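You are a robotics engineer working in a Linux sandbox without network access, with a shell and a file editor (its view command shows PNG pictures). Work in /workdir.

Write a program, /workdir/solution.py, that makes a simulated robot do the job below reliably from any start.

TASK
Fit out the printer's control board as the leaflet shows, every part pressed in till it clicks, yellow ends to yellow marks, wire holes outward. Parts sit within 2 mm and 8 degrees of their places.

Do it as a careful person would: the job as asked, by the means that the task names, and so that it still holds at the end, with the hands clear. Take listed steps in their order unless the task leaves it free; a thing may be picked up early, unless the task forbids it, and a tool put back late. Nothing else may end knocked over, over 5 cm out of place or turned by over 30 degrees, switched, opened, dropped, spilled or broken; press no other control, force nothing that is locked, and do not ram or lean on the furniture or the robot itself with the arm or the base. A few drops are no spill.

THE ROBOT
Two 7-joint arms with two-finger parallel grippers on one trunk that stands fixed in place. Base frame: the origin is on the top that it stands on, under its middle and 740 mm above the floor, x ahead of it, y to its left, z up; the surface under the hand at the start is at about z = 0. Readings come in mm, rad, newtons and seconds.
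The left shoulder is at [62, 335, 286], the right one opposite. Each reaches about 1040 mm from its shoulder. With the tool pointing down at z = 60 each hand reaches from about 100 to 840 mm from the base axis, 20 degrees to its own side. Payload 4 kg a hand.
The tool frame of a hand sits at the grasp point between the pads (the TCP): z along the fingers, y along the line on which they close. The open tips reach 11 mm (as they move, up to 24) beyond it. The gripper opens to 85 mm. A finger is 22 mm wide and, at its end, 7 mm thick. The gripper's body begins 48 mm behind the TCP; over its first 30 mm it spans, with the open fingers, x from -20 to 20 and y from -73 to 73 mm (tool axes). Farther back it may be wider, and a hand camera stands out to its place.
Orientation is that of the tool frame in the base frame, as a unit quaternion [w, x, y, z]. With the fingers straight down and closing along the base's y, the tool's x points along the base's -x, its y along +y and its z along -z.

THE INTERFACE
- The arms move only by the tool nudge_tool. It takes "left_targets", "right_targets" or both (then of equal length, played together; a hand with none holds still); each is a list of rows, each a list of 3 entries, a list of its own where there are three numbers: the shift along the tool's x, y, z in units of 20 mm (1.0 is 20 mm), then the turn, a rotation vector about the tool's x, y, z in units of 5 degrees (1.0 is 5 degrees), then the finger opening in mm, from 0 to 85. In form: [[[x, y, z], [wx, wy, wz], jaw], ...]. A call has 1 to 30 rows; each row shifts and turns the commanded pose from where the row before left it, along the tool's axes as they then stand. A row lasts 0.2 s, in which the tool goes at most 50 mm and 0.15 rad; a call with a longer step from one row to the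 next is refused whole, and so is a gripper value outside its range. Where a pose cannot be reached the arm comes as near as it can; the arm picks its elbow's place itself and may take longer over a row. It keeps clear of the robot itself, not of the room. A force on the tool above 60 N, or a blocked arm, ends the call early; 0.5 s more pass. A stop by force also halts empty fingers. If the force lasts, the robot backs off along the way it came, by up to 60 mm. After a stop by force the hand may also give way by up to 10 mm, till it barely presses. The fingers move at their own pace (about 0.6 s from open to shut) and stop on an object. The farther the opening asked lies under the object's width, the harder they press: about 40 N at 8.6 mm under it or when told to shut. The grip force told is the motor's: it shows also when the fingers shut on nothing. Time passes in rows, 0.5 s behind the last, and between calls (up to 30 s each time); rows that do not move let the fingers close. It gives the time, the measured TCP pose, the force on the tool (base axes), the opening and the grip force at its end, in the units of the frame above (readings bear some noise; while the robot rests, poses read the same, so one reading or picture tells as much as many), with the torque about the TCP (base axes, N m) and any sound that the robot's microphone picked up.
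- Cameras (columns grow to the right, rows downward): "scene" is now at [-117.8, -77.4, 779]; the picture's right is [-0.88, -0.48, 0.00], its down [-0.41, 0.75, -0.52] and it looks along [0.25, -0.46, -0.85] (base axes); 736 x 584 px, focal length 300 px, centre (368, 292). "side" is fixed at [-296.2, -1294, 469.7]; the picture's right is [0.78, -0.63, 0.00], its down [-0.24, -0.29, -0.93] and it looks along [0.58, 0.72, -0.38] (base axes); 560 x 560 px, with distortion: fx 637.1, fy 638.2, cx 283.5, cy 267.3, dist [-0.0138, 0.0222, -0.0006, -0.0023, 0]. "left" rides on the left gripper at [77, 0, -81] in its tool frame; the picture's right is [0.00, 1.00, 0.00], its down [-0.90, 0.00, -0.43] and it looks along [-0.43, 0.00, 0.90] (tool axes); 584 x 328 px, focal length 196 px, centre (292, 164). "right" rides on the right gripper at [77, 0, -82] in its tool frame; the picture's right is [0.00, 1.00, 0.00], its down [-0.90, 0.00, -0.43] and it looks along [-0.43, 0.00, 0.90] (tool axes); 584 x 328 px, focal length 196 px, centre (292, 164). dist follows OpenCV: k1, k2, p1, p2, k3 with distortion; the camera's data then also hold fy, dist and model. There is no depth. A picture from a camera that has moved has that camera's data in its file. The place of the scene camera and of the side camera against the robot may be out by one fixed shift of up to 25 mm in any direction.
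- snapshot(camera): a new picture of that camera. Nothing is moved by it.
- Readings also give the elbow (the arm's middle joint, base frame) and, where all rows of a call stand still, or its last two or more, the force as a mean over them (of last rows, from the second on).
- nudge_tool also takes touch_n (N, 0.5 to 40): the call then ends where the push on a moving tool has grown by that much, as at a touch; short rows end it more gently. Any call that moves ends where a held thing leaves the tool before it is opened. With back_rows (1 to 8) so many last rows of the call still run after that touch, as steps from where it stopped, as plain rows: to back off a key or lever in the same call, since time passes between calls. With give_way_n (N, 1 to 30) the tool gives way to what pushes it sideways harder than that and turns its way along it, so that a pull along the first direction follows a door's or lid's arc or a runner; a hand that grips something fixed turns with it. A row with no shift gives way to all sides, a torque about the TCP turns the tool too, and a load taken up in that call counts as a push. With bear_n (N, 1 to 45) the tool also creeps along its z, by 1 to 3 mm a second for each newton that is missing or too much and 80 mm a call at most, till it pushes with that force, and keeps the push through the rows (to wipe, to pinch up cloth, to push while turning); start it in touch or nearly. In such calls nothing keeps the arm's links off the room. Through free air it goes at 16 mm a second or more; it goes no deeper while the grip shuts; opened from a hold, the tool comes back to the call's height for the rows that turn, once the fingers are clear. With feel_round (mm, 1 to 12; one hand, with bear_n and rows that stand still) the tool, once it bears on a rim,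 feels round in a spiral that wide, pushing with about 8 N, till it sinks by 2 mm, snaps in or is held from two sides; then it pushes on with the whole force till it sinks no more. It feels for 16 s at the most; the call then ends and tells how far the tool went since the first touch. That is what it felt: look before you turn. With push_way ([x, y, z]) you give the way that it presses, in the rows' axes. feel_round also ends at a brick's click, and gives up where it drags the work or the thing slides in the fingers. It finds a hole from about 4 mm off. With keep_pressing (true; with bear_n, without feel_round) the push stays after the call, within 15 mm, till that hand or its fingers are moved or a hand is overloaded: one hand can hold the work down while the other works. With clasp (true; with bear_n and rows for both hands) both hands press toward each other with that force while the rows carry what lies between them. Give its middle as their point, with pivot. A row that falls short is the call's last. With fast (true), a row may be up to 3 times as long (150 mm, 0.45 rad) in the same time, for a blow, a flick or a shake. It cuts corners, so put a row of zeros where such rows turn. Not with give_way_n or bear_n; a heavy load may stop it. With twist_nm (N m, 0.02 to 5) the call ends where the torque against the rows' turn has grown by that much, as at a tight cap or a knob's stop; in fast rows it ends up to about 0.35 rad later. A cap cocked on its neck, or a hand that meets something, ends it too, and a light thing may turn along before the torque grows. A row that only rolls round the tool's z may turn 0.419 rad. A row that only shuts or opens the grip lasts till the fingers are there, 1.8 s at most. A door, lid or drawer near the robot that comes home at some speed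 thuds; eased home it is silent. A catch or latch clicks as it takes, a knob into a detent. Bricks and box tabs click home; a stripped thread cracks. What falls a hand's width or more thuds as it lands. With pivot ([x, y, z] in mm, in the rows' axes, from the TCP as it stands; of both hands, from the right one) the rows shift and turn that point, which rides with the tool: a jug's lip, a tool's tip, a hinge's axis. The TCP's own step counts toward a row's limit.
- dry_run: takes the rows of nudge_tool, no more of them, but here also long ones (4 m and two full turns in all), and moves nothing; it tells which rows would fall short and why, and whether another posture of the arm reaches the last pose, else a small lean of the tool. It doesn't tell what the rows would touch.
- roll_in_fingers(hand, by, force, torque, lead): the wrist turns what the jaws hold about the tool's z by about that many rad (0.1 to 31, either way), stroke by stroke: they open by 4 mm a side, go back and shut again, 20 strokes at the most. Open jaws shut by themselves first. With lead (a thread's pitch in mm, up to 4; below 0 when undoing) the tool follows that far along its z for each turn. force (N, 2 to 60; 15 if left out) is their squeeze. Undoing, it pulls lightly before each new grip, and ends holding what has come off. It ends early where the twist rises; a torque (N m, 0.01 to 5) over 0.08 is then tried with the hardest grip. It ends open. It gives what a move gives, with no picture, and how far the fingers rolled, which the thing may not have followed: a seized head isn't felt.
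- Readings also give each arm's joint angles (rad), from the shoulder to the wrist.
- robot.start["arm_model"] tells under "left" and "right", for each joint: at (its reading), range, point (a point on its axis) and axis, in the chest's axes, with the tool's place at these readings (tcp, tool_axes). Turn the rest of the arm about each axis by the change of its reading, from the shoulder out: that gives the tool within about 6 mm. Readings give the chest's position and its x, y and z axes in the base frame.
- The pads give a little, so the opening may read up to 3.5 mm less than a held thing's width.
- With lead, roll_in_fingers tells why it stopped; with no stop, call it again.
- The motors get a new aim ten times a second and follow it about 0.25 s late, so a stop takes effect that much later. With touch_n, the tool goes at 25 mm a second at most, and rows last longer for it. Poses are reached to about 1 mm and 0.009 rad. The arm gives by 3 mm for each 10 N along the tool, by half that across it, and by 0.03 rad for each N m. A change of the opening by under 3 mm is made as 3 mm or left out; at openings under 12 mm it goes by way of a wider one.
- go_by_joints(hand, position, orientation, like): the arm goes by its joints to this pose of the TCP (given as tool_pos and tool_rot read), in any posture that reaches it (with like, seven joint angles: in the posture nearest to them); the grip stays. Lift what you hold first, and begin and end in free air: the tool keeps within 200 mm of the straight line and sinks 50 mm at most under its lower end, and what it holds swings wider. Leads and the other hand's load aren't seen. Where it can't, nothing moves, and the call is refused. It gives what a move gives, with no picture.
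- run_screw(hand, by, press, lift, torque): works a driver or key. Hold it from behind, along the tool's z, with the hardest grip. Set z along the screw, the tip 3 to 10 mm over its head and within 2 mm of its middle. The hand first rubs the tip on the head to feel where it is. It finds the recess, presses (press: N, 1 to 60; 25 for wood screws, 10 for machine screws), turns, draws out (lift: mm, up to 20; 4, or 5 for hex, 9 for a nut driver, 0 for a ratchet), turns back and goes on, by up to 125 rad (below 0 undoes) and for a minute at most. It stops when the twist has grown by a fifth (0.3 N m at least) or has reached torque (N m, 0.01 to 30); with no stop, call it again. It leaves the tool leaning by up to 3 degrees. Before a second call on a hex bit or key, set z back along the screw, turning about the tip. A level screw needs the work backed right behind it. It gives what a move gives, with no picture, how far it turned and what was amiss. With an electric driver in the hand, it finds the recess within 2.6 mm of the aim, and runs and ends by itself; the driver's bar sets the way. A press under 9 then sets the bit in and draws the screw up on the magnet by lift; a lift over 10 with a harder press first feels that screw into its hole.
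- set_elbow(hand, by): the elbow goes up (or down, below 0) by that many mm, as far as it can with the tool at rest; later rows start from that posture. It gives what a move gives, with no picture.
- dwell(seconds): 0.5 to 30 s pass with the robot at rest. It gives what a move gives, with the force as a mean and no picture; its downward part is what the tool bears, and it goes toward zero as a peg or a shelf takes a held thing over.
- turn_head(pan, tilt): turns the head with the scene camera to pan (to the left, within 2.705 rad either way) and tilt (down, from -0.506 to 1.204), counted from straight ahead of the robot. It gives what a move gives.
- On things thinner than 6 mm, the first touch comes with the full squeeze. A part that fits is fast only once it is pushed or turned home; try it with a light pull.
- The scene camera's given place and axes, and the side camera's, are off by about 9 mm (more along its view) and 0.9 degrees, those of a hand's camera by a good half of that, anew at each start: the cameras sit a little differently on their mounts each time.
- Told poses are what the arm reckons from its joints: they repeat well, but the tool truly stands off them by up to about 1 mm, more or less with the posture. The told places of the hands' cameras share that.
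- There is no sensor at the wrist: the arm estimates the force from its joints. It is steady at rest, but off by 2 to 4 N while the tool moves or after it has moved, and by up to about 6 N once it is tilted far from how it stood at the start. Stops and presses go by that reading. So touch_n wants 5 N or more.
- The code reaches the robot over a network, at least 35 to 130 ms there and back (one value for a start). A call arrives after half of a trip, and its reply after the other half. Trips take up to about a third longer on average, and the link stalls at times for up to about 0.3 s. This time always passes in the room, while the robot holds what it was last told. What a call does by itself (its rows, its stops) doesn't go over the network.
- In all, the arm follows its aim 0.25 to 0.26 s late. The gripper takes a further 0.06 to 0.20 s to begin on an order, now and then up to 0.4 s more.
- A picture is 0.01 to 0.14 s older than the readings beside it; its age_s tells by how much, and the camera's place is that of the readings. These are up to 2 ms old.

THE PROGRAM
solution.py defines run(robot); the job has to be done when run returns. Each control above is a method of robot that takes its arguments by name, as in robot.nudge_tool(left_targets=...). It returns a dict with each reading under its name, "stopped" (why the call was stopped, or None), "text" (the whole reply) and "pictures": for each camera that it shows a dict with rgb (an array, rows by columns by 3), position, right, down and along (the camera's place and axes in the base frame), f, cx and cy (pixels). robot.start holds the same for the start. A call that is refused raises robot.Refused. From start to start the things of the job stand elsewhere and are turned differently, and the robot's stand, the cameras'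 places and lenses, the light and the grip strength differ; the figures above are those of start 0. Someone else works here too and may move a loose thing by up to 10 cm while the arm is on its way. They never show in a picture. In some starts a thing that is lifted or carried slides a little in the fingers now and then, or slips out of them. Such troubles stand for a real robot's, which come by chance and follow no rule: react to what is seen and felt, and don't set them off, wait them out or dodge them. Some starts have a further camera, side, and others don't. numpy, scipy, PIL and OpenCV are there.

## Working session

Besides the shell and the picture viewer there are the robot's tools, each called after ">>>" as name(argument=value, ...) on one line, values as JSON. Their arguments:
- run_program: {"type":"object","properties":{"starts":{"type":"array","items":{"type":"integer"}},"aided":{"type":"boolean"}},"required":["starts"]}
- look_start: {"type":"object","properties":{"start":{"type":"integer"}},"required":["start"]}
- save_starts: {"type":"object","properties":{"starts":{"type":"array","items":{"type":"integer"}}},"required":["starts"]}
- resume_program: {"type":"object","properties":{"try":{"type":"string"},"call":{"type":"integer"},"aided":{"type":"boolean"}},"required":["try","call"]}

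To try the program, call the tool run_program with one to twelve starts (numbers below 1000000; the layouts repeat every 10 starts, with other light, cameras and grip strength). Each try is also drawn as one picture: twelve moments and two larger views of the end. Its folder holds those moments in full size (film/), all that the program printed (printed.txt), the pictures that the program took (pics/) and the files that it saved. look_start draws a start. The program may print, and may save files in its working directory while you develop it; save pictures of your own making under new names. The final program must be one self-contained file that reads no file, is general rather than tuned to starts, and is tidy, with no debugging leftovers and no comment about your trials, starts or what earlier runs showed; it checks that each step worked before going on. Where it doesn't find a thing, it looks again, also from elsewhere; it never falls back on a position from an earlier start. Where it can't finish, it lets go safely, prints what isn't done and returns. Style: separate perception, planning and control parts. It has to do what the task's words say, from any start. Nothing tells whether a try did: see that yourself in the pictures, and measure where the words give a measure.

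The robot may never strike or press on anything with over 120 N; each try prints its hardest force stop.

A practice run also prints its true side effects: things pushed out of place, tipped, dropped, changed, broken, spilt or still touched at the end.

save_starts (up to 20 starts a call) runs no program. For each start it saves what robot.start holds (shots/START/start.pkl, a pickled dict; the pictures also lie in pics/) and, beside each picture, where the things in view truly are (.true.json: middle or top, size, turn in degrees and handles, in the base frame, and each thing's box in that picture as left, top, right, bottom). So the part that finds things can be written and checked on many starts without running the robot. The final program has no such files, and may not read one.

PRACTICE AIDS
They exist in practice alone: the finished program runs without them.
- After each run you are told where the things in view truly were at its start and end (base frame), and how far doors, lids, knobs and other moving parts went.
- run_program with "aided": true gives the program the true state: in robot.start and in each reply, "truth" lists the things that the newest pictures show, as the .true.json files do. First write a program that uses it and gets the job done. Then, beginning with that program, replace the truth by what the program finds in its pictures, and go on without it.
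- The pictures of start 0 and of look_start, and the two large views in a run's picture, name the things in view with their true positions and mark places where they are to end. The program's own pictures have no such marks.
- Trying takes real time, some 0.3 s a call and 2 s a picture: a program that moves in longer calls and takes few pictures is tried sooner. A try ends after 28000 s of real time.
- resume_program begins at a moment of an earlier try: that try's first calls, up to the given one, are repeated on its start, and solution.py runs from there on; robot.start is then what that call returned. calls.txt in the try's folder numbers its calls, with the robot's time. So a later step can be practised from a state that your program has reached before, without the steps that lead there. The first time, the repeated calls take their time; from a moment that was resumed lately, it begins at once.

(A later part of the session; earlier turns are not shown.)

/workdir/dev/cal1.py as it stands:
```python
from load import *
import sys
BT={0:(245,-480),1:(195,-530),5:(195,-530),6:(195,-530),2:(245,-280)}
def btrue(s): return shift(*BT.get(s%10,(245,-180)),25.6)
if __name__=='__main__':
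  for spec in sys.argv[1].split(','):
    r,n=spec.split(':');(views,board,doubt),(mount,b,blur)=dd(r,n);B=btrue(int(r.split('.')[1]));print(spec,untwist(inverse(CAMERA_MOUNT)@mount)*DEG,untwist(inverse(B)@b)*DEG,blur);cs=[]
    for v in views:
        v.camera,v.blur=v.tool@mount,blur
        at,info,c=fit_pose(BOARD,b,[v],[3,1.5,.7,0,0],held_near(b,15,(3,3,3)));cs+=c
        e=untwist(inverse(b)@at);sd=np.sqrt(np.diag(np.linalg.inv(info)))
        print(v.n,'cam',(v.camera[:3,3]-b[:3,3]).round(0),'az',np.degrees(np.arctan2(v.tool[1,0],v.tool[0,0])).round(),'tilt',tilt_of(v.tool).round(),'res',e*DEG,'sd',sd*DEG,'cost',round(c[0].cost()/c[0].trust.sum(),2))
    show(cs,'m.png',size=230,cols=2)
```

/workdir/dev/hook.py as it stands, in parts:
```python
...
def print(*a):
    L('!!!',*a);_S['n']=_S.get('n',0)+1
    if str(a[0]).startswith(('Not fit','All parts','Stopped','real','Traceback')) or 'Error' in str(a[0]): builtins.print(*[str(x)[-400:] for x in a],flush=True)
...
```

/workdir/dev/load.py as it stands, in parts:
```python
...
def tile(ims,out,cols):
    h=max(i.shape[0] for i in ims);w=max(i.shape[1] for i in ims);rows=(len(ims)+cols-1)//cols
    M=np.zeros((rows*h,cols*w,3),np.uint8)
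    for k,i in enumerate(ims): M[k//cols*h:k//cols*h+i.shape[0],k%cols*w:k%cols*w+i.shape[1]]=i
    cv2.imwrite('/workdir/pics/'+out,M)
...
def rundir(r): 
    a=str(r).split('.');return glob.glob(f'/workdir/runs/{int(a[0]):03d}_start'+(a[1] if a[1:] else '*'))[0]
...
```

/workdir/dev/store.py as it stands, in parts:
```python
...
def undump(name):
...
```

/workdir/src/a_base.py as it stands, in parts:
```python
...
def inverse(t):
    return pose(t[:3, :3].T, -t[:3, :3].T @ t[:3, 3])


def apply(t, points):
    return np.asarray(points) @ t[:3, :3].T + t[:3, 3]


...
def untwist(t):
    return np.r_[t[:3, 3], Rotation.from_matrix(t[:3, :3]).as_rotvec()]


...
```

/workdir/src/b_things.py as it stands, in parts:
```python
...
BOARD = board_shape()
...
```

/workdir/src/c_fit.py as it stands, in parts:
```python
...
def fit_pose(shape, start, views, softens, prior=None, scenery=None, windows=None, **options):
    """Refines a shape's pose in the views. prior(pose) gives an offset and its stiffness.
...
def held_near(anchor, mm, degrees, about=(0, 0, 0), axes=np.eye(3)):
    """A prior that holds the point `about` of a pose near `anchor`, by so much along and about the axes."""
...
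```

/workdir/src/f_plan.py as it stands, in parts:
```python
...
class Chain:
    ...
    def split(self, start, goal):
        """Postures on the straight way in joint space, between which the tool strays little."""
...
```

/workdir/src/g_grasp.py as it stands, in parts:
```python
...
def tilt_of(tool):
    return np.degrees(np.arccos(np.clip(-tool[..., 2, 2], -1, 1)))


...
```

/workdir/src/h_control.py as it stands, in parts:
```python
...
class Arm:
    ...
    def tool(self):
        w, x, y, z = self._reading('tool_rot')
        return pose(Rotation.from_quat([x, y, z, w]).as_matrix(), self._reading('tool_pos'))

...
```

View /workdir/pics/m.png

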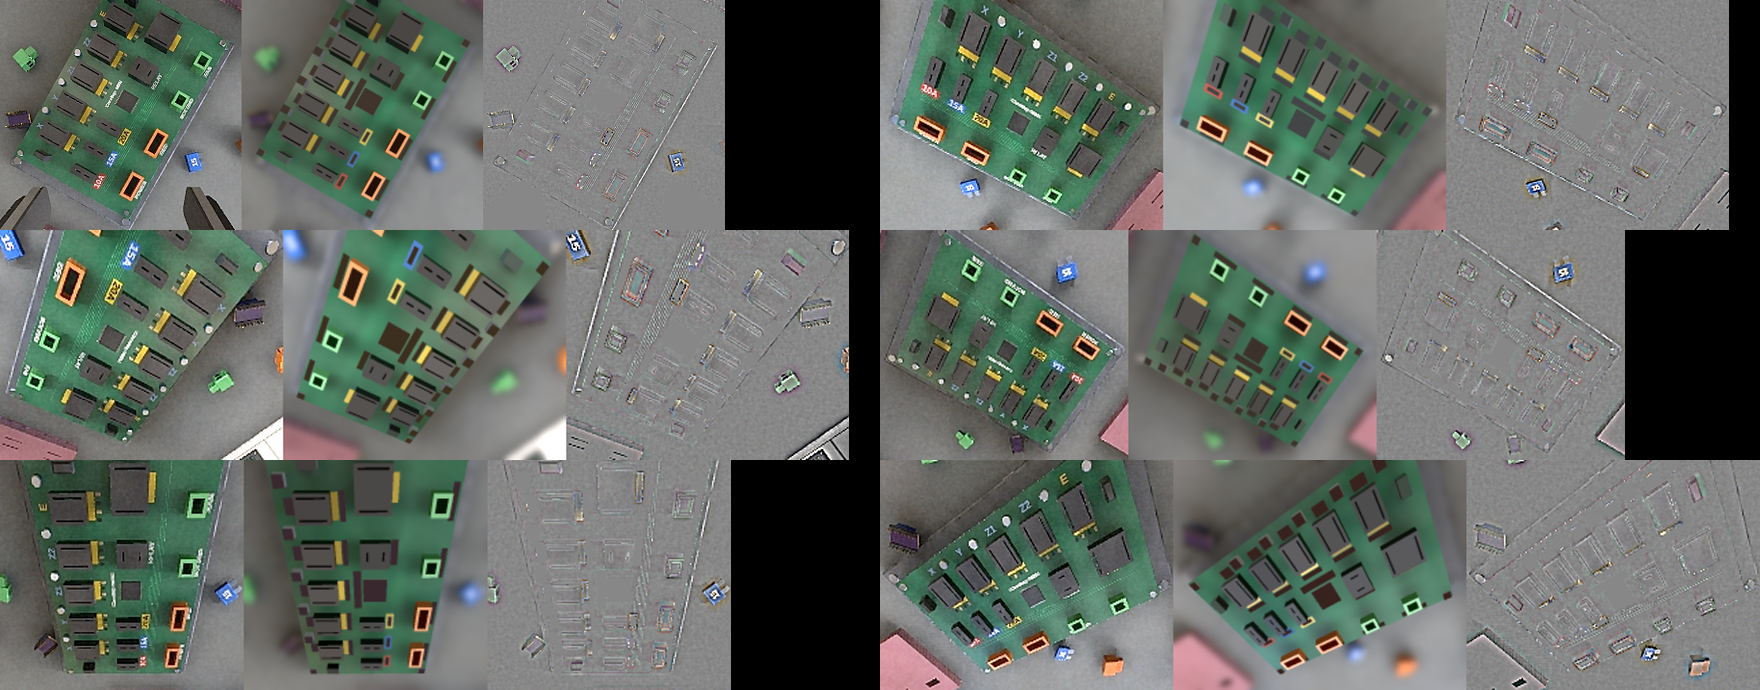

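```bash
cd /workdir/dev; head -c 600 ../runs/017_start17/calls.txt; ls ../runs/017_start17/pics | head -5; cat > cal2.py <<'E'
from load import *
import re
for s in range(10,20):
    d=rundir(f'17.{s}');last={};A={'l':[],'r':[]}
    for l in open(d+'/log.txt'):
        m=re.match(r'    #\d+ \d+ \S+ ([lr]) \[(.*?)\]',l)
        if m: last[m[1]]=np.array(m[2].split(),float)
        m=re.match(r'   view (\d+)',l)
        if m:
            v=pickle.load(open(f'{d}/v{int(m[1]):03d}.pkl','rb'));h=v['hand'][0]
            if h in last: A[h].append((v['tool'],last[h]))
    for h,L in A.items():
        if len(L)<10: continue
        R=np.array([t[:3,:3] for t,p in L]);e=np.array([p-t[:3,3] for t,p in L])
        M=np.concatenate([R,np.tile(np.eye(3),(len(R),1,1))],2).reshape(-1,6);x=np.linalg.lstsq(M,e.ravel(),rcond=None)[0]
        print(s,h,len(L),'rms',np.sqrt((e**2).mean(0)),'tool off',x[:3],'base off',x[3:],'left',(e.ravel()-M@x).std().round(2),'f',v['f'],v['centre'])
E
python3 cal2.py
```

```text
1 0.9 s nudge_tool
2 7.3 s go_by_joints
3 13.8 s go_by_joints
4 17.5 s go_by_joints
5 18.4 s nudge_tool
6 18.5 s snapshot
7 20.3 s nudge_tool
8 20.4 s snapshot
9 22.9 s nudge_tool
10 23.0 s snapshot
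11 25.5 s nudge_tool
12 25.7 s snapshot
13 31.3 s go_by_joints
14 32.4 s go_by_joints
15 37.9 s go_by_joints
16 38.7 s nudge_tool
17 38.9 s snapshot
18 41.9 s nudge_tool
19 42.0 s snapshot
20 47.0 s go_by_joints
21 51.8 s go_by_joints
22 52.6 s nudge_tool
23 52.8 s snapshot
24 53.9 s nudge_tool
25 57.5 s go_by_joints
26 58.6 s go_by_joints
27 62.4 s go_by_joints
28 63.2 s nudge_tool
29 63.4 s snaps000_left.json
000_left.png
000_right.json
000_right.png
000_scene.json
10 l 54 rms [0.21 0.26 0.37] tool off [ 0.1  -0.05  0.04] base off [-0.03  0.04 -0.14] left 0.27 f 196.1 [291.5 163.5]
10 r 291 rms [0.21 0.24 0.24] tool off [ 0.08 -0.03 -0.04] base off [-0.01 -0.   -0.03] left 0.23 f 196.1 [291.5 163.5]
11 l 28 rms [0.28 0.24 0.26] tool off [ 0.02 -0.07  0.17] base off [0.08 0.11 0.14] left 0.25 f 196.1 [291.5 163.5]
11 r 298 rms [0.26 0.26 0.26] tool off [ 0.08  0.1  -0.06] base off [-0.    0.04 -0.09] left 0.25 f 196.1 [291.5 163.5]
12 l 24 rms [0.13 0.14 0.22] tool off [ 0.11  0.02 -0.01] base off [-0.04 -0.01  0.05] left 0.15 f 196.1 [291.5 163.5]
12 r 355 rms [0.18 0.2  0.19] tool off [ 0.09  0.02 -0.03] base off [ 0.    0.01 -0.03] left 0.18 f 196.1 [291.5 163.5]
13 l 18 rms [0.16 0.13 0.12] tool off [0.01 0.01 0.07] base off [-0.02 -0.02  0.08] left 0.13 f 196.1 [291.5 163.5]
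13 r 465 rms [0.19 0.18 0.18] tool off [ 0.08  0.02 -0.04] base off [-0.   -0.   -0.05] left 0.18 f 196.1 [291.5 163.5]
14 l 13 rms [0.21 0.18 0.16] tool off [0.12 0.07 0.01] base off [0.04 0.01 0.03] left 0.16 f 196.1 [291.5 163.5]
14 r 376 rms [0.19 0.21 0.19] tool off [ 0.05 -0.03 -0.  ] base off [ 0.01 -0.02 -0.01] left 0.19 f 196.1 [291.5 163.5]
15 l 47 rms [0.23 0.22 0.36] tool off [ 0.07  0.02 -0.02] base off [-0.02 -0.01  0.09] left 0.27 f 196.1 [291.5 163.5]
15 r 317 rms [0.24 0.23 0.24] tool off [ 0.06  0.01 -0.04] base off [-0.    0.02 -0.02] left 0.23 f 196.1 [291.5 163.5]
16 l 12 rms [0.18 0.25 0.32] tool off [-0.03 -0.02 -0.28] base off [-0.11 -0.14 -0.3 ] left 0.23 f 196.1 [291.5 163.5]
16 r 785 rms [0.23 0.23 0.23] tool off [ 0.07 -0.05 -0.02] base off [ 0.    0.01 -0.01] left 0.22 f 196.1 [291.5 163.5]
17 l 24 rms [0.67 1.07 0.47] tool off [ 0.82  0.08 -1.8 ] base off [-0.1   0.14 -1.68] left 0.34 f 196.1 [291.5 163.5]
17 r 361 rms [0.21 0.26 0.24] tool off [ 0.09 -0.04 -0.04] base off [ 0.01 -0.01 -0.05] left 0.23 f 196.1 [291.5 163.5]
18 l 28 rms [0.23 0.2  0.17] tool off [ 0.06 -0.06 -0.09] base off [ 0.07  0.   -0.05] left 0.19 f 196.1 [291.5 163.5]
18 r 285 rms [0.47 0.62 0.31] tool off [ 0.55 -0.04 -1.01] base off [ 0.01 -0.18 -0.89] left 0.23 f 196.1 [291.5 163.5]
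19 l 37 rms [0.22 0.2  0.22] tool off [ 0.13 -0.02 -0.02] base off [-0.02  0.03 -0.01] left 0.2 f 196.1 [291.5 163.5]
19 r 404 rms [0.22 0.21 0.22] tool off [ 0.09  0.02 -0.  ] base off [-0.   -0.01 -0.03] left 0.21 f 196.1 [291.5 163.5]
```

```bash
cd /workdir/dev; cat > cal3.py <<'E'
from cal1 import *
# free board fits in the insertion views
r=sys.argv[1];B=btrue(int(r.split('.')[1]));d=rundir(r)
for f in sorted(glob.glob(d+'/d*_board.pkl'))[::2]:
    (b,v,p,doubt),res=undump(f)
    at,info,c=fit_pose(BOARD,res,[v],[1.5,.7,0,0],held_near(res,15,(3,3,3)))
    tcp=apply(v.tool,(0,0,20));e=apply(at@inverse(B),tcp)-tcp;rot=untwist(at@inverse(B))[3:]*57.3
    print(f[-14:-10],v.hand[0],'az',np.degrees(np.arctan2(v.tool[1,0],v.tool[0,0])).round(),'tilt',tilt_of(v.tool).round(),'camz',v.camera[2,2].round(2),'world',e.round(1),'tool',(e@v.tool[:3,:3]).round(1),'rot',rot.round(2),'used',(apply(res@inverse(B),tcp)-tcp).round(1))
E
python3 cal3.py 17.17; python3 cal3.py 17.10
```

```text
d009 r az 91.0 tilt 40.0 camz -0.4 world [ 0.8 -0.4 -0.7] tool [0.2 0.8 0.8] rot [ 0.34 -0.11  0.31] used [ 0.8 -0.5 -0.8]
d028 r az 90.0 tilt 32.0 camz -0.52 world [ 0.7 -0.9 -1.3] tool [-0.   0.7  1.6] rot [ 0.25 -0.01  0.09] used [ 0.6 -0.9 -1.3]
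d060 r az 91.0 tilt 33.0 camz -0.51 world [ 0.8 -0.3 -1.1] tool [0.4 0.8 1.1] rot [0.24 0.01 0.41] used [ 0.8 -0.2 -1. ]
d075 r az 91.0 tilt 32.0 camz -0.52 world [ 0.9 -0.3 -1.3] tool [0.4 0.9 1.2] rot [0.23 0.12 0.4 ] used [ 0.9 -0.1 -1.1]
d105 r az 90.0 tilt 12.0 camz -0.78 world [-1.5 -0.6 -1.1] tool [-0.4 -1.5  1.2] rot [0.08 0.39 0.33] used [-1.6 -0.5 -0.7]
d123 r az 91.0 tilt 32.0 camz -0.53 world [ 0.6 -0.2 -1.1] tool [0.4 0.6 1. ] rot [ 0.33 -0.11  0.35] used [ 0.6 -0.2 -1.1]
d141 r az 91.0 tilt 32.0 camz -0.52 world [ 0.4 -0.4 -1. ] tool [0.1 0.4 1.1] rot [ 0.42 -0.19  0.35] used [ 0.4 -0.5 -1.1]
d151 r az -89.0 tilt 56.0 camz -0.87 world [ 0.1 -2.1  0.8] tool [ 1.8 -0.1  1.3] rot [-0.2   0.27  0.37] used [ 0.  -2.2  0.8]
d175 l az 90.0 tilt 12.0 camz -0.79 world [ 0.5 -0.5  1.2] tool [-0.7  0.5 -1.1] rot [0.03 0.5  0.08] used [ 0.2 -0.4  1.5]
d184 r az 91.0 tilt 68.0 camz -0.75 world [-0.7  2.3  1.2] tool [ 2.  -0.6  1.7] rot [ 0.24 -0.18  0.3 ] used [-0.6  2.2  1.6]
d195 r az 91.0 tilt 48.0 camz -0.27 world [ 1.  -0.5 -0.9] tool [0.3 1.  1. ] rot [0.19 0.09 0.42] used [ 1.  -0.7 -1.1]
d204 r az -180.0 tilt 44.0 camz -0.95 world [-1.4  0.2 -1.6] tool [-0.1  0.2  2.1] rot [-0.06 -0.71  0.21] used [-0.8  0.  -1. ]
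d213 r az 1.0 tilt 48.0 camz -0.28 world [-1.4 -0.8 -1.3] tool [0.1 0.8 1.9] rot [ 0.01 -0.4   0.57] used [-0.9 -0.7 -1.1]
d228 r az 91.0 tilt 4.0 camz -0.87 world [-1.8  4.4  5.1] tool [ 4.1 -1.8 -5.4] rot [-1.65 -2.35  1.56] used [1.2 2.8 2.8]
d011 l az -88.0 tilt 68.0 camz -0.74 world [ 0.1 -0.7  0.5] tool [ 0.7 -0.1  0.4] rot [ 0.1   0.11 -0.04] used [ 0.2 -0.5  0.2]
d039 r az -90.0 tilt 32.0 camz -0.53 world [ 0.7 -0.7  0.8] tool [ 0.2 -0.7 -1.1] rot [-0.07  0.06 -0.12] used [ 0.8 -0.8  0.9]
d057 r az -90.0 tilt 32.0 camz -0.54 world [ 1.  -0.7  0.8] tool [ 0.2 -1.  -1.1] rot [-0.06  0.07 -0.07] used [ 1.  -0.7  0.8]
d098 r az 180.0 tilt 1.0 camz -0.91 world [ 0.5 -0.2  1.1] tool [-0.4 -0.2 -1.1] rot [-0.25 -0.13 -0.08] used [ 0.9 -0.5  0.8]
d115 l az 90.0 tilt 36.0 camz -0.48 world [ 0.2 -0.5  0.4] tool [-0.6  0.2 -0. ] rot [ 0.02  0.02 -0.11] used [ 0.4 -0.6  0.1]
d125 r az -90.0 tilt 32.0 camz -0.54 world [ 0.6 -0.9  0.8] tool [ 0.3 -0.6 -1.2] rot [-0.06 -0.01 -0.14] used [ 0.6 -0.9  0.9]
d140 l az 90.0 tilt 24.0 camz -0.65 world [ 0.1 -0.3 -0.3] tool [-0.1  0.1  0.4] rot [-0.06  0.02 -0.05] used [ 0.3 -0.4 -0.3]
d154 l az 91.0 tilt 32.0 camz -0.54 world [ 0.1 -0.8 -0.2] tool [-0.6  0.1  0.6] rot [ 0.25 -0.1  -0.2 ] used [ 0.2 -0.9 -0.3]
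d170 l az 90.0 tilt 20.0 camz -0.7 world [-0.2 -0.2 -0.3] tool [-0.1 -0.2  0.4] rot [-0.18 -0.36  0.13] used [ 0.5 -0.5 -0.4]
d182 l az 90.0 tilt 40.0 camz -0.41 world [ 0.3 -1.  -0.1] tool [-0.7  0.3  0.7] rot [ 0.18  0.   -0.09] used [ 0.5 -1.2 -0.2]
d205 r az 180.0 tilt 8.0 camz -0.96 world [ 0.5 -0.6  1.5] tool [-0.3 -0.6 -1.6] rot [-0.31 -0.14 -0.06] used [ 0.7 -0.9  1.4]
d214 r az 180.0 tilt 20.0 camz -1.0 world [ 0.4 -0.5  1.4] tool [ 0.1 -0.5 -1.5] rot [-0.34 -0.15 -0.1 ] used [ 0.8 -0.9  1. ]
d225 r az 90.0 tilt 52.0 camz -0.89 world [ 0.  -0.5  1.3] tool [ 0.7  0.  -1.2] rot [-0.42  0.04  0.02] used [ 0.3 -0.7  1.1]
d236 r az -91.0 tilt 40.0 camz -0.42 world [ 0.7 -0.5  0.2] tool [ 0.2 -0.7 -0.5] rot [-0.01 -0.11 -0.13] used [ 0.8 -1.1  0.6]
d251 r az -0.0 tilt 40.0 camz -0.41 world [ 1.2 -0.1  0.7] tool [ 0.5  0.1 -1.3] rot [-0.08  0.03 -0.13] used [ 1.4 -0.1  0.7]
d260 r az -180.0 tilt 45.0 camz -0.94 world [1.8 0.9 4.2] tool [ 1.7  0.9 -4.2] rot [ 0.22  1.44 -1.22] used [0.8 1.7 3.4]
d283 r az -90.0 tilt 16.0 camz -0.75 world [ 0.8 -1.   1.3] tool [ 0.6 -0.8 -1.5] rot [ 0.06 -0.04 -0.19] used [ 1.6 -0.8  1. ]
```

```bash
cd /workdir && wc -l src/* && cat build.sh && cat src/a_base.py src/b_things.py
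```

```text
    84 src/a_base.py
   115 src/b_shapes.py
   191 src/b_things.py
   214 src/c_fit.py
    71 src/d_camera.py
   195 src/e_scene.py
   268 src/e_things.py
   330 src/f_plan.py
   124 src/g_grasp.py
   256 src/g_moves.py
    73 src/g_views.py
   205 src/h_control.py
   217 src/i_scout.py
   237 src/j_work.py
  2580 total
#!/bin/bash
# build.sh [dev]
cd /workdir; cat src/*.py > solution.py
if [ "$1" = dev ]; then echo -e "\n\nexec(open('/workdir/dev/hook.py').read())" >> solution.py; fi
python3 -m py_compile solution.py && wc -l solution.py
"""Fits out the printer's control board: drivers, fuses, relay, radio, terminal blocks, fan bridge.

Parts of the program, in order: geometry, shapes of the things, perception, planning, control.
Lengths are in mm. A pose is a 4x4 matrix; a part's own z points up when it sits on the board.
"""
import contextlib
import functools
import itertools
from dataclasses import dataclass, field, replace

import cv2
import numpy as np
from scipy import ndimage
from scipy.optimize import least_squares
from scipy.spatial import ConvexHull
from scipy.spatial.transform import Rotation
from scipy.stats import theilslopes

# ======================================================================================
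# Geometry
# ======================================================================================

EX, EY, EZ = np.eye(3)


def pose(rot=None, pos=(0, 0, 0)):
    out = np.eye(4)
    if rot is not None:
        out[:3, :3] = rot
    out[:3, 3] = pos
    return out


def shift(x, y=None, z=None):
    return pose(pos=x if y is None else (x, y, z))


def turn(axis, degrees):
    return pose(Rotation.from_rotvec(np.asarray(axis, float) * np.radians(degrees)).as_matrix())


def inverse(t):
    return pose(t[:3, :3].T, -t[:3, :3].T @ t[:3, 3])


def apply(t, points):
    return np.asarray(points) @ t[:3, :3].T + t[:3, 3]


def twist(v):
    """The pose of a small motion: a shift, then a rotation vector."""
    return pose(Rotation.from_rotvec(v[3:]).as_matrix(), v[:3])


def untwist(t):
    return np.r_[t[:3, 3], Rotation.from_matrix(t[:3, :3]).as_rotvec()]


def apart(a, b):
    """Distance in mm and angle in degrees between two poses."""
    v = untwist(inverse(a) @ b)
    return np.linalg.norm(v[:3]), np.degrees(np.linalg.norm(v[3:]))


def blend(a, b, share):
    rot = Rotation.from_matrix(a[:3, :3].T @ b[:3, :3]).as_rotvec()
    return pose(a[:3, :3] @ Rotation.from_rotvec(rot * share).as_matrix(),
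                a[:3, 3] + share * (b[:3, 3] - a[:3, 3]))


def straight(a, b, step=45.0):
    """Poses along the straight way from a to b, `step` mm or its like in turn apart."""
    mm, degrees = apart(a, b)
    count = int(max(mm, degrees * 5.6) / step) + 1
    return [blend(a, b, (i + 1) / count) for i in range(count)]


def unit(v):
    return v / np.linalg.norm(v)


def tool_pointing(azimuth, lean):
    """Tool with its camera on the side `azimuth`; lean > 0 tips the wrist toward the camera."""
    return turn(EZ, azimuth) @ turn(EY, lean) @ turn(EX, 180)


def pin_rows(y, length=6.0):
    boxes = []
    for side in (-y, y):
        boxes += [Box('black', 0, side, 20.2, 2.4, 0, 2.5)]
        boxes += [Box('pins', (i - 3.5) * 2.54, side, 0.64, 0.64, -length, 0) for i in range(8)]
    return boxes


def driver_shape(colour):
    return Shape([Box('purple', 0, 0, 20.2, 15.2, 2.5, 4.1), Box(colour, 2, 0, 12.9, 11, 4.1, 16),
                  Box('yellow', -7.7, 0, 4.2, 10, 4.1, 6.3)] + pin_rows(6.35))


def radio_shape():
    return Shape([Box('navy', 0, 0, 25.7, 24.2, 2.5, 4.2), Box('metal', 2.3, 0, 17, 16, 4.2, 10.2, bevel=0.4),
                  Box('yellow', -10.6, 0, 4.4, 11.8, 4.2, 6.3)] + pin_rows(11))


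def fuse_shape(colour):
    boxes = [Box(colour, 0, 0, 18.5, 4.3, 0, 11, bevel=0.3), Box(colour, 0, 0, 19, 5.6, 11, 13, bevel=0.3, group='cap')]
    for side in (-1, 1):
        boxes += [Box('metal', side * 4.6, 0, 5.2, 0.7, -6.5, 0, taper=(1, 0, 1)),
                  Box('any', 0, side * 2.155, 8, 0.01, 3, 8.5, face=2 + (side > 0))]
    return Shape(boxes)


def relay_shape():
    boxes = [Box('white', 0, 0, 19, 15.6, 0, 16, bevel=0.8)]
    for side in (-1, 1):
        boxes += [Box('metal', side * 6, 0, 0.8, 6, -6, 0, taper=(0, 1, 1)),
                  Box('print', 0, side * 7.805, 12.2, 0.01, 7.9, 10.1, face=2 + (side > 0))]
    return Shape(boxes)


def terminal_shape(colour, poles):
    width = 5.08 * poles
    boxes = [Box(colour, 0, 0, 13.6, width + 2.1, 0, 14, bevel=0.7),
             Box(colour, 0, 0, 6.7, width - 2, -8, 0, taper=(0.9, 0.9, 1.5), group='tongue')]
    for y in (np.arange(poles) - (poles - 1) / 2) * 5.08:
        boxes += [mark('any', 0, y, 3.6, 3.6, 14), Box('hole', -6.805, y, 0.01, 3.2, 2.9, 7.7, face=0)]
    return Shape(boxes)


def bridge_shape():
    boxes = [Box('orange', 0, 0, 32, 176.4, 28.2, 31.1, bevel=0.4)]
    for side in (-1, 1):
        boxes += [Box('orange', 0, side * 82.2, 32, 12, 0, 28.2, group=f'leg{side}'),
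                  Box('black', 0, side * 40, 30, 30, 31.1, 39, group=f'fan{side}'), mark('any', 0, side * 40, 26, 26, 39)]
    return Shape(boxes)


def board_shape():
    boxes = [Box('pcb', 0.2, 0, 123.5, 191.4, -1.6, 0), Box('any', -6.4, 0, 19, 19, 0, 1), mark('any', 8, 0, 6, 32, 0)]
    for y in (-60, -30, 0, 30, 60):
        boxes += [Box('black', 35.6, y, 23.2, 17.9, 0, 8.5, group=f'driver{y}'), mark('yellow', 21.5, y, 4.3, 16.1, 0, str(y)),
                  mark('any', 16.5, y, 3.6, 18, 0), mark('any', 52, y, 7, 10, 0), Box('any', 55, y - 15, 7, 7, 0, 7)]
        boxes += [mark('hole', 35.9, y + side, 18.5, 0.95, 8.5) for side in (-6.35, 6.35)]
    boxes += [Box('black', -4.1, -70, 23.8, 26.9, 0, 8.5, group='radio'), mark('yellow', -18.5, -70, 4.3, 16, 0)]
    boxes += [mark('hole', -4.1, -70 + side, 18.6, 0.95, 8.5) for side in (-11, 11)]
    boxes += [Box('black', -6, -30, 21.9, 17.9, 0, 8, group='relay'), mark('any', -20.5, -30, 5, 18, 0)]
    boxes += [mark('hole', -6 + side, -30, 0.95, 6.2, 8) for side in (-6, 6)]
    for y, colour in ((30, 'yellow'), (54, 'blue'), (78, 'red')):
        boxes += [Box('black', -4.1, y, 21.6, 9, 0, 8.9, group=colour), mark(colour, -20.2, y, 6.5, 15.1, 0, 'label'),
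                  mark('any', -20.2, y, 3, 10, 0.01)]
        boxes += [mark('hole', -4.1 + side, y, 5.3, 0.9, 8.9) for side in (-4.6, 4.6)]
    for y, colour, width in ((-62, 'green', 13.3), (-22, 'green', 13.3), (22, 'orange', 23.4), (66, 'orange', 23.4)):
        boxes += [Box(colour, -48, y, 12, width, 0, 10, group=str(y)), mark('hole', -48, y, 7.05, width - 5.1, 10, str(y)),
                  mark('any', -58, y, 4, 22, 0)]
    for side in (-1, 1):
        boxes += [Box('black', 35.9, side * 84.1, 11.6, 6.5, 0, 9, group=f'post{side}')]
        boxes += [Box('any', x, side * 91, 6, 6, 0, 2) for x in (-58, 58)]
    return Shape(boxes)


BOARD = board_shape()
PLATE = Shape([Box('black', 0, 0, 150, 220, -25.6, -17.6)]
              + [Box('gold', x, y, 7, 7, -17.6, -1.6) for x in (-58, 58) for y in (-91, 91)])
HOLDER = Shape([Box('pink', 0, 0, 96, 180, 0, 13), mark('any', 0, 0, 80, 166, 13)])


@dataclass(eq=False)
class Handle:
    """A block of a part that the fingers can close on, along one of the part's axes."""
    axis: int
    low: tuple
    high: tuple

    def __post_init__(self):
        self.middle = (np.array(self.low) + self.high) / 2
        self.width = self.high[self.axis] - self.low[self.axis]


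def handles(axes, half_x, half_y, z0, z1, x=0.0, y=0.0):
    return [Handle('xyz'.index(a), (x - half_x, y - half_y, z0), (x + half_x, y + half_y, z1)) for a in axes]


@dataclass(eq=False)
class Kind:
    """A sort of part. Its frame is that of its seat on the board; `travel` is how far it goes into it."""
    name: str
    shape: Shape
    colour: str
    handles: list
    travel: float
    reversible: bool = False

    def __post_init__(self):
        shape = self.shape
        self.body = Shape([box for box in shape.boxes if box.z1 > 0])
        self.middle, self.top = shape.outline.mean(0), shape.outline[-1, 2]
        volumes = np.prod(shape.high - shape.low, axis=1)
        self.weight_at = volumes @ (shape.low + shape.high) / 2 / volumes.sum()
        points = np.vstack([corners if hull is None else hull for corners, hull, volume
                            in zip(shape.corners, shape.hulls, volumes) if volume > 1.5])
        self.hull = points[ConvexHull(points).vertices]
        self.rests, self.steady_rests = [], []
        for down in np.unique(ConvexHull(self.hull).equations[:, :3].round(3), axis=0):
            rest = self.set_down(pose(Rotation.align_vectors([-EZ], [down])[0].as_matrix()))
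            steadiness = self._tipping_angle(rest)
            if steadiness > 6 and all(rest[2, :3] @ other[2, :3] < 0.996 for other in self.rests):
                self.rests.append(rest)
                self.steady_rests += [rest] * (steadiness > 20)

    def _tipping_angle(self, rest):
        points, weight = apply(rest, self.hull), apply(rest, self.weight_at)
        foot = cv2.convexHull(points[points[:, 2] < 0.1, :2].astype(np.float32))
        return float(np.degrees(np.arctan2(cv2.pointPolygonTest(foot, weight[:2].tolist(), True), weight[2])))

    def set_down(self, at):
        """The pose moved so that the part's middle is over the origin and it touches z = 0."""
        at = pose(at[:3, :3])
        x, y, _ = apply(at, self.middle)
        return shift(-x, -y, -apply(at, self.hull)[:, 2].min()) @ at

    def balls(self):
        """The part as a few balls, in its own frame."""
        half = self.shape.outline[-1] - self.middle
        count = int(np.ceil(half[1] / 16))
        ys = (2 * np.arange(count) + 1 - count) * half[1] / count
        return np.array([(*(self.middle + y * EY), np.linalg.norm(half / (1, count, 1))) for y in ys])


def driver_kind(name, colour):
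    return Kind(name, driver_shape(colour), colour, handles('xy', 6.45, 5.5, 4.1, 16, x=2) + handles('xy', 10.1, 7.6, 0, 4.1), 6)


def fuse_kind(name, colour):
    return Kind(name, fuse_shape(colour), colour, handles('x', 9.4, 2.15, 0, 13) + handles('y', 9.25, 2.5, 0, 13), 6.5, True)


def terminal_kind(name, colour, poles):
    return Kind(name, terminal_shape(colour, poles), colour, handles('xy', 6.8, 2.54 * poles + 1.05, 0, 14), 8)


STEPPER = driver_kind('stepper driver', 'navy')
EXTRUDER = driver_kind('extruder driver', 'gold')
FUSE_20, FUSE_15, FUSE_10 = fuse_kind('20 A fuse', 'yellow'), fuse_kind('15 A fuse', 'blue'), fuse_kind('10 A fuse', 'red')
RELAY = Kind('relay', relay_shape(), 'white', handles('xy', 9.5, 7.8, 0, 16), 6, True)
RADIO = Kind('radio module', radio_shape(), 'navy', handles('xy', 8.5, 8, 4.2, 10.2, x=2.3) + handles('xy', 12.85, 12.2, 0, 4.2), 6)
NARROW = terminal_kind('narrow terminal block', 'green', 2)
WIDE = terminal_kind('wide terminal block', 'orange', 4)
BRIDGE = Kind('fan bridge', bridge_shape(), 'orange',
              handles('x', 16, 14, 28.2, 31.1) + handles('y', 16, 6, 0, 28, y=82.2) + handles('y', 16, 6, 0, 28, y=-82.2), 9, True)
KINDS = (STEPPER, EXTRUDER, FUSE_20, FUSE_15, FUSE_10, RELAY, RADIO, NARROW, WIDE, BRIDGE)


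@dataclass(eq=False)
class Seat:
    """A place on the board, and the step of the leaflet that fills it."""
    step: int
    label: str
    kind: Kind
    place: tuple
    filled: bool = False

    @property
    def pose(self):
        return shift(self.place)


def leaflet_seats():
    seats = [Seat(2, label, STEPPER, (35.9, y, 8.5)) for label, y in (('X', 60), ('Y', 30), ('Z1', 0), ('Z2', -30))]
    seats += [Seat(2, 'E', EXTRUDER, (35.9, -60, 8.5))]
    seats += [Seat(3, label, kind, (-4.1, y, 8.9))
              for label, kind, y in (('20A', FUSE_20, 30), ('15A', FUSE_15, 54), ('10A', FUSE_10, 78))]
    seats += [Seat(4, 'RELAY', RELAY, (-6, -30, 8)), Seat(5, 'RADIO', RADIO, (-4.1, -70, 8.5))]
    seats += [Seat(6, label, kind, (-48, y, 10))
              for label, kind, y in (('FAN', NARROW, -62), ('HOT END', NARROW, -22), ('BED', WIDE, 22), ('POWER', WIDE, 66))]
    return seats + [Seat(7, 'FANS', BRIDGE, (35.9, 0, 0))]
```

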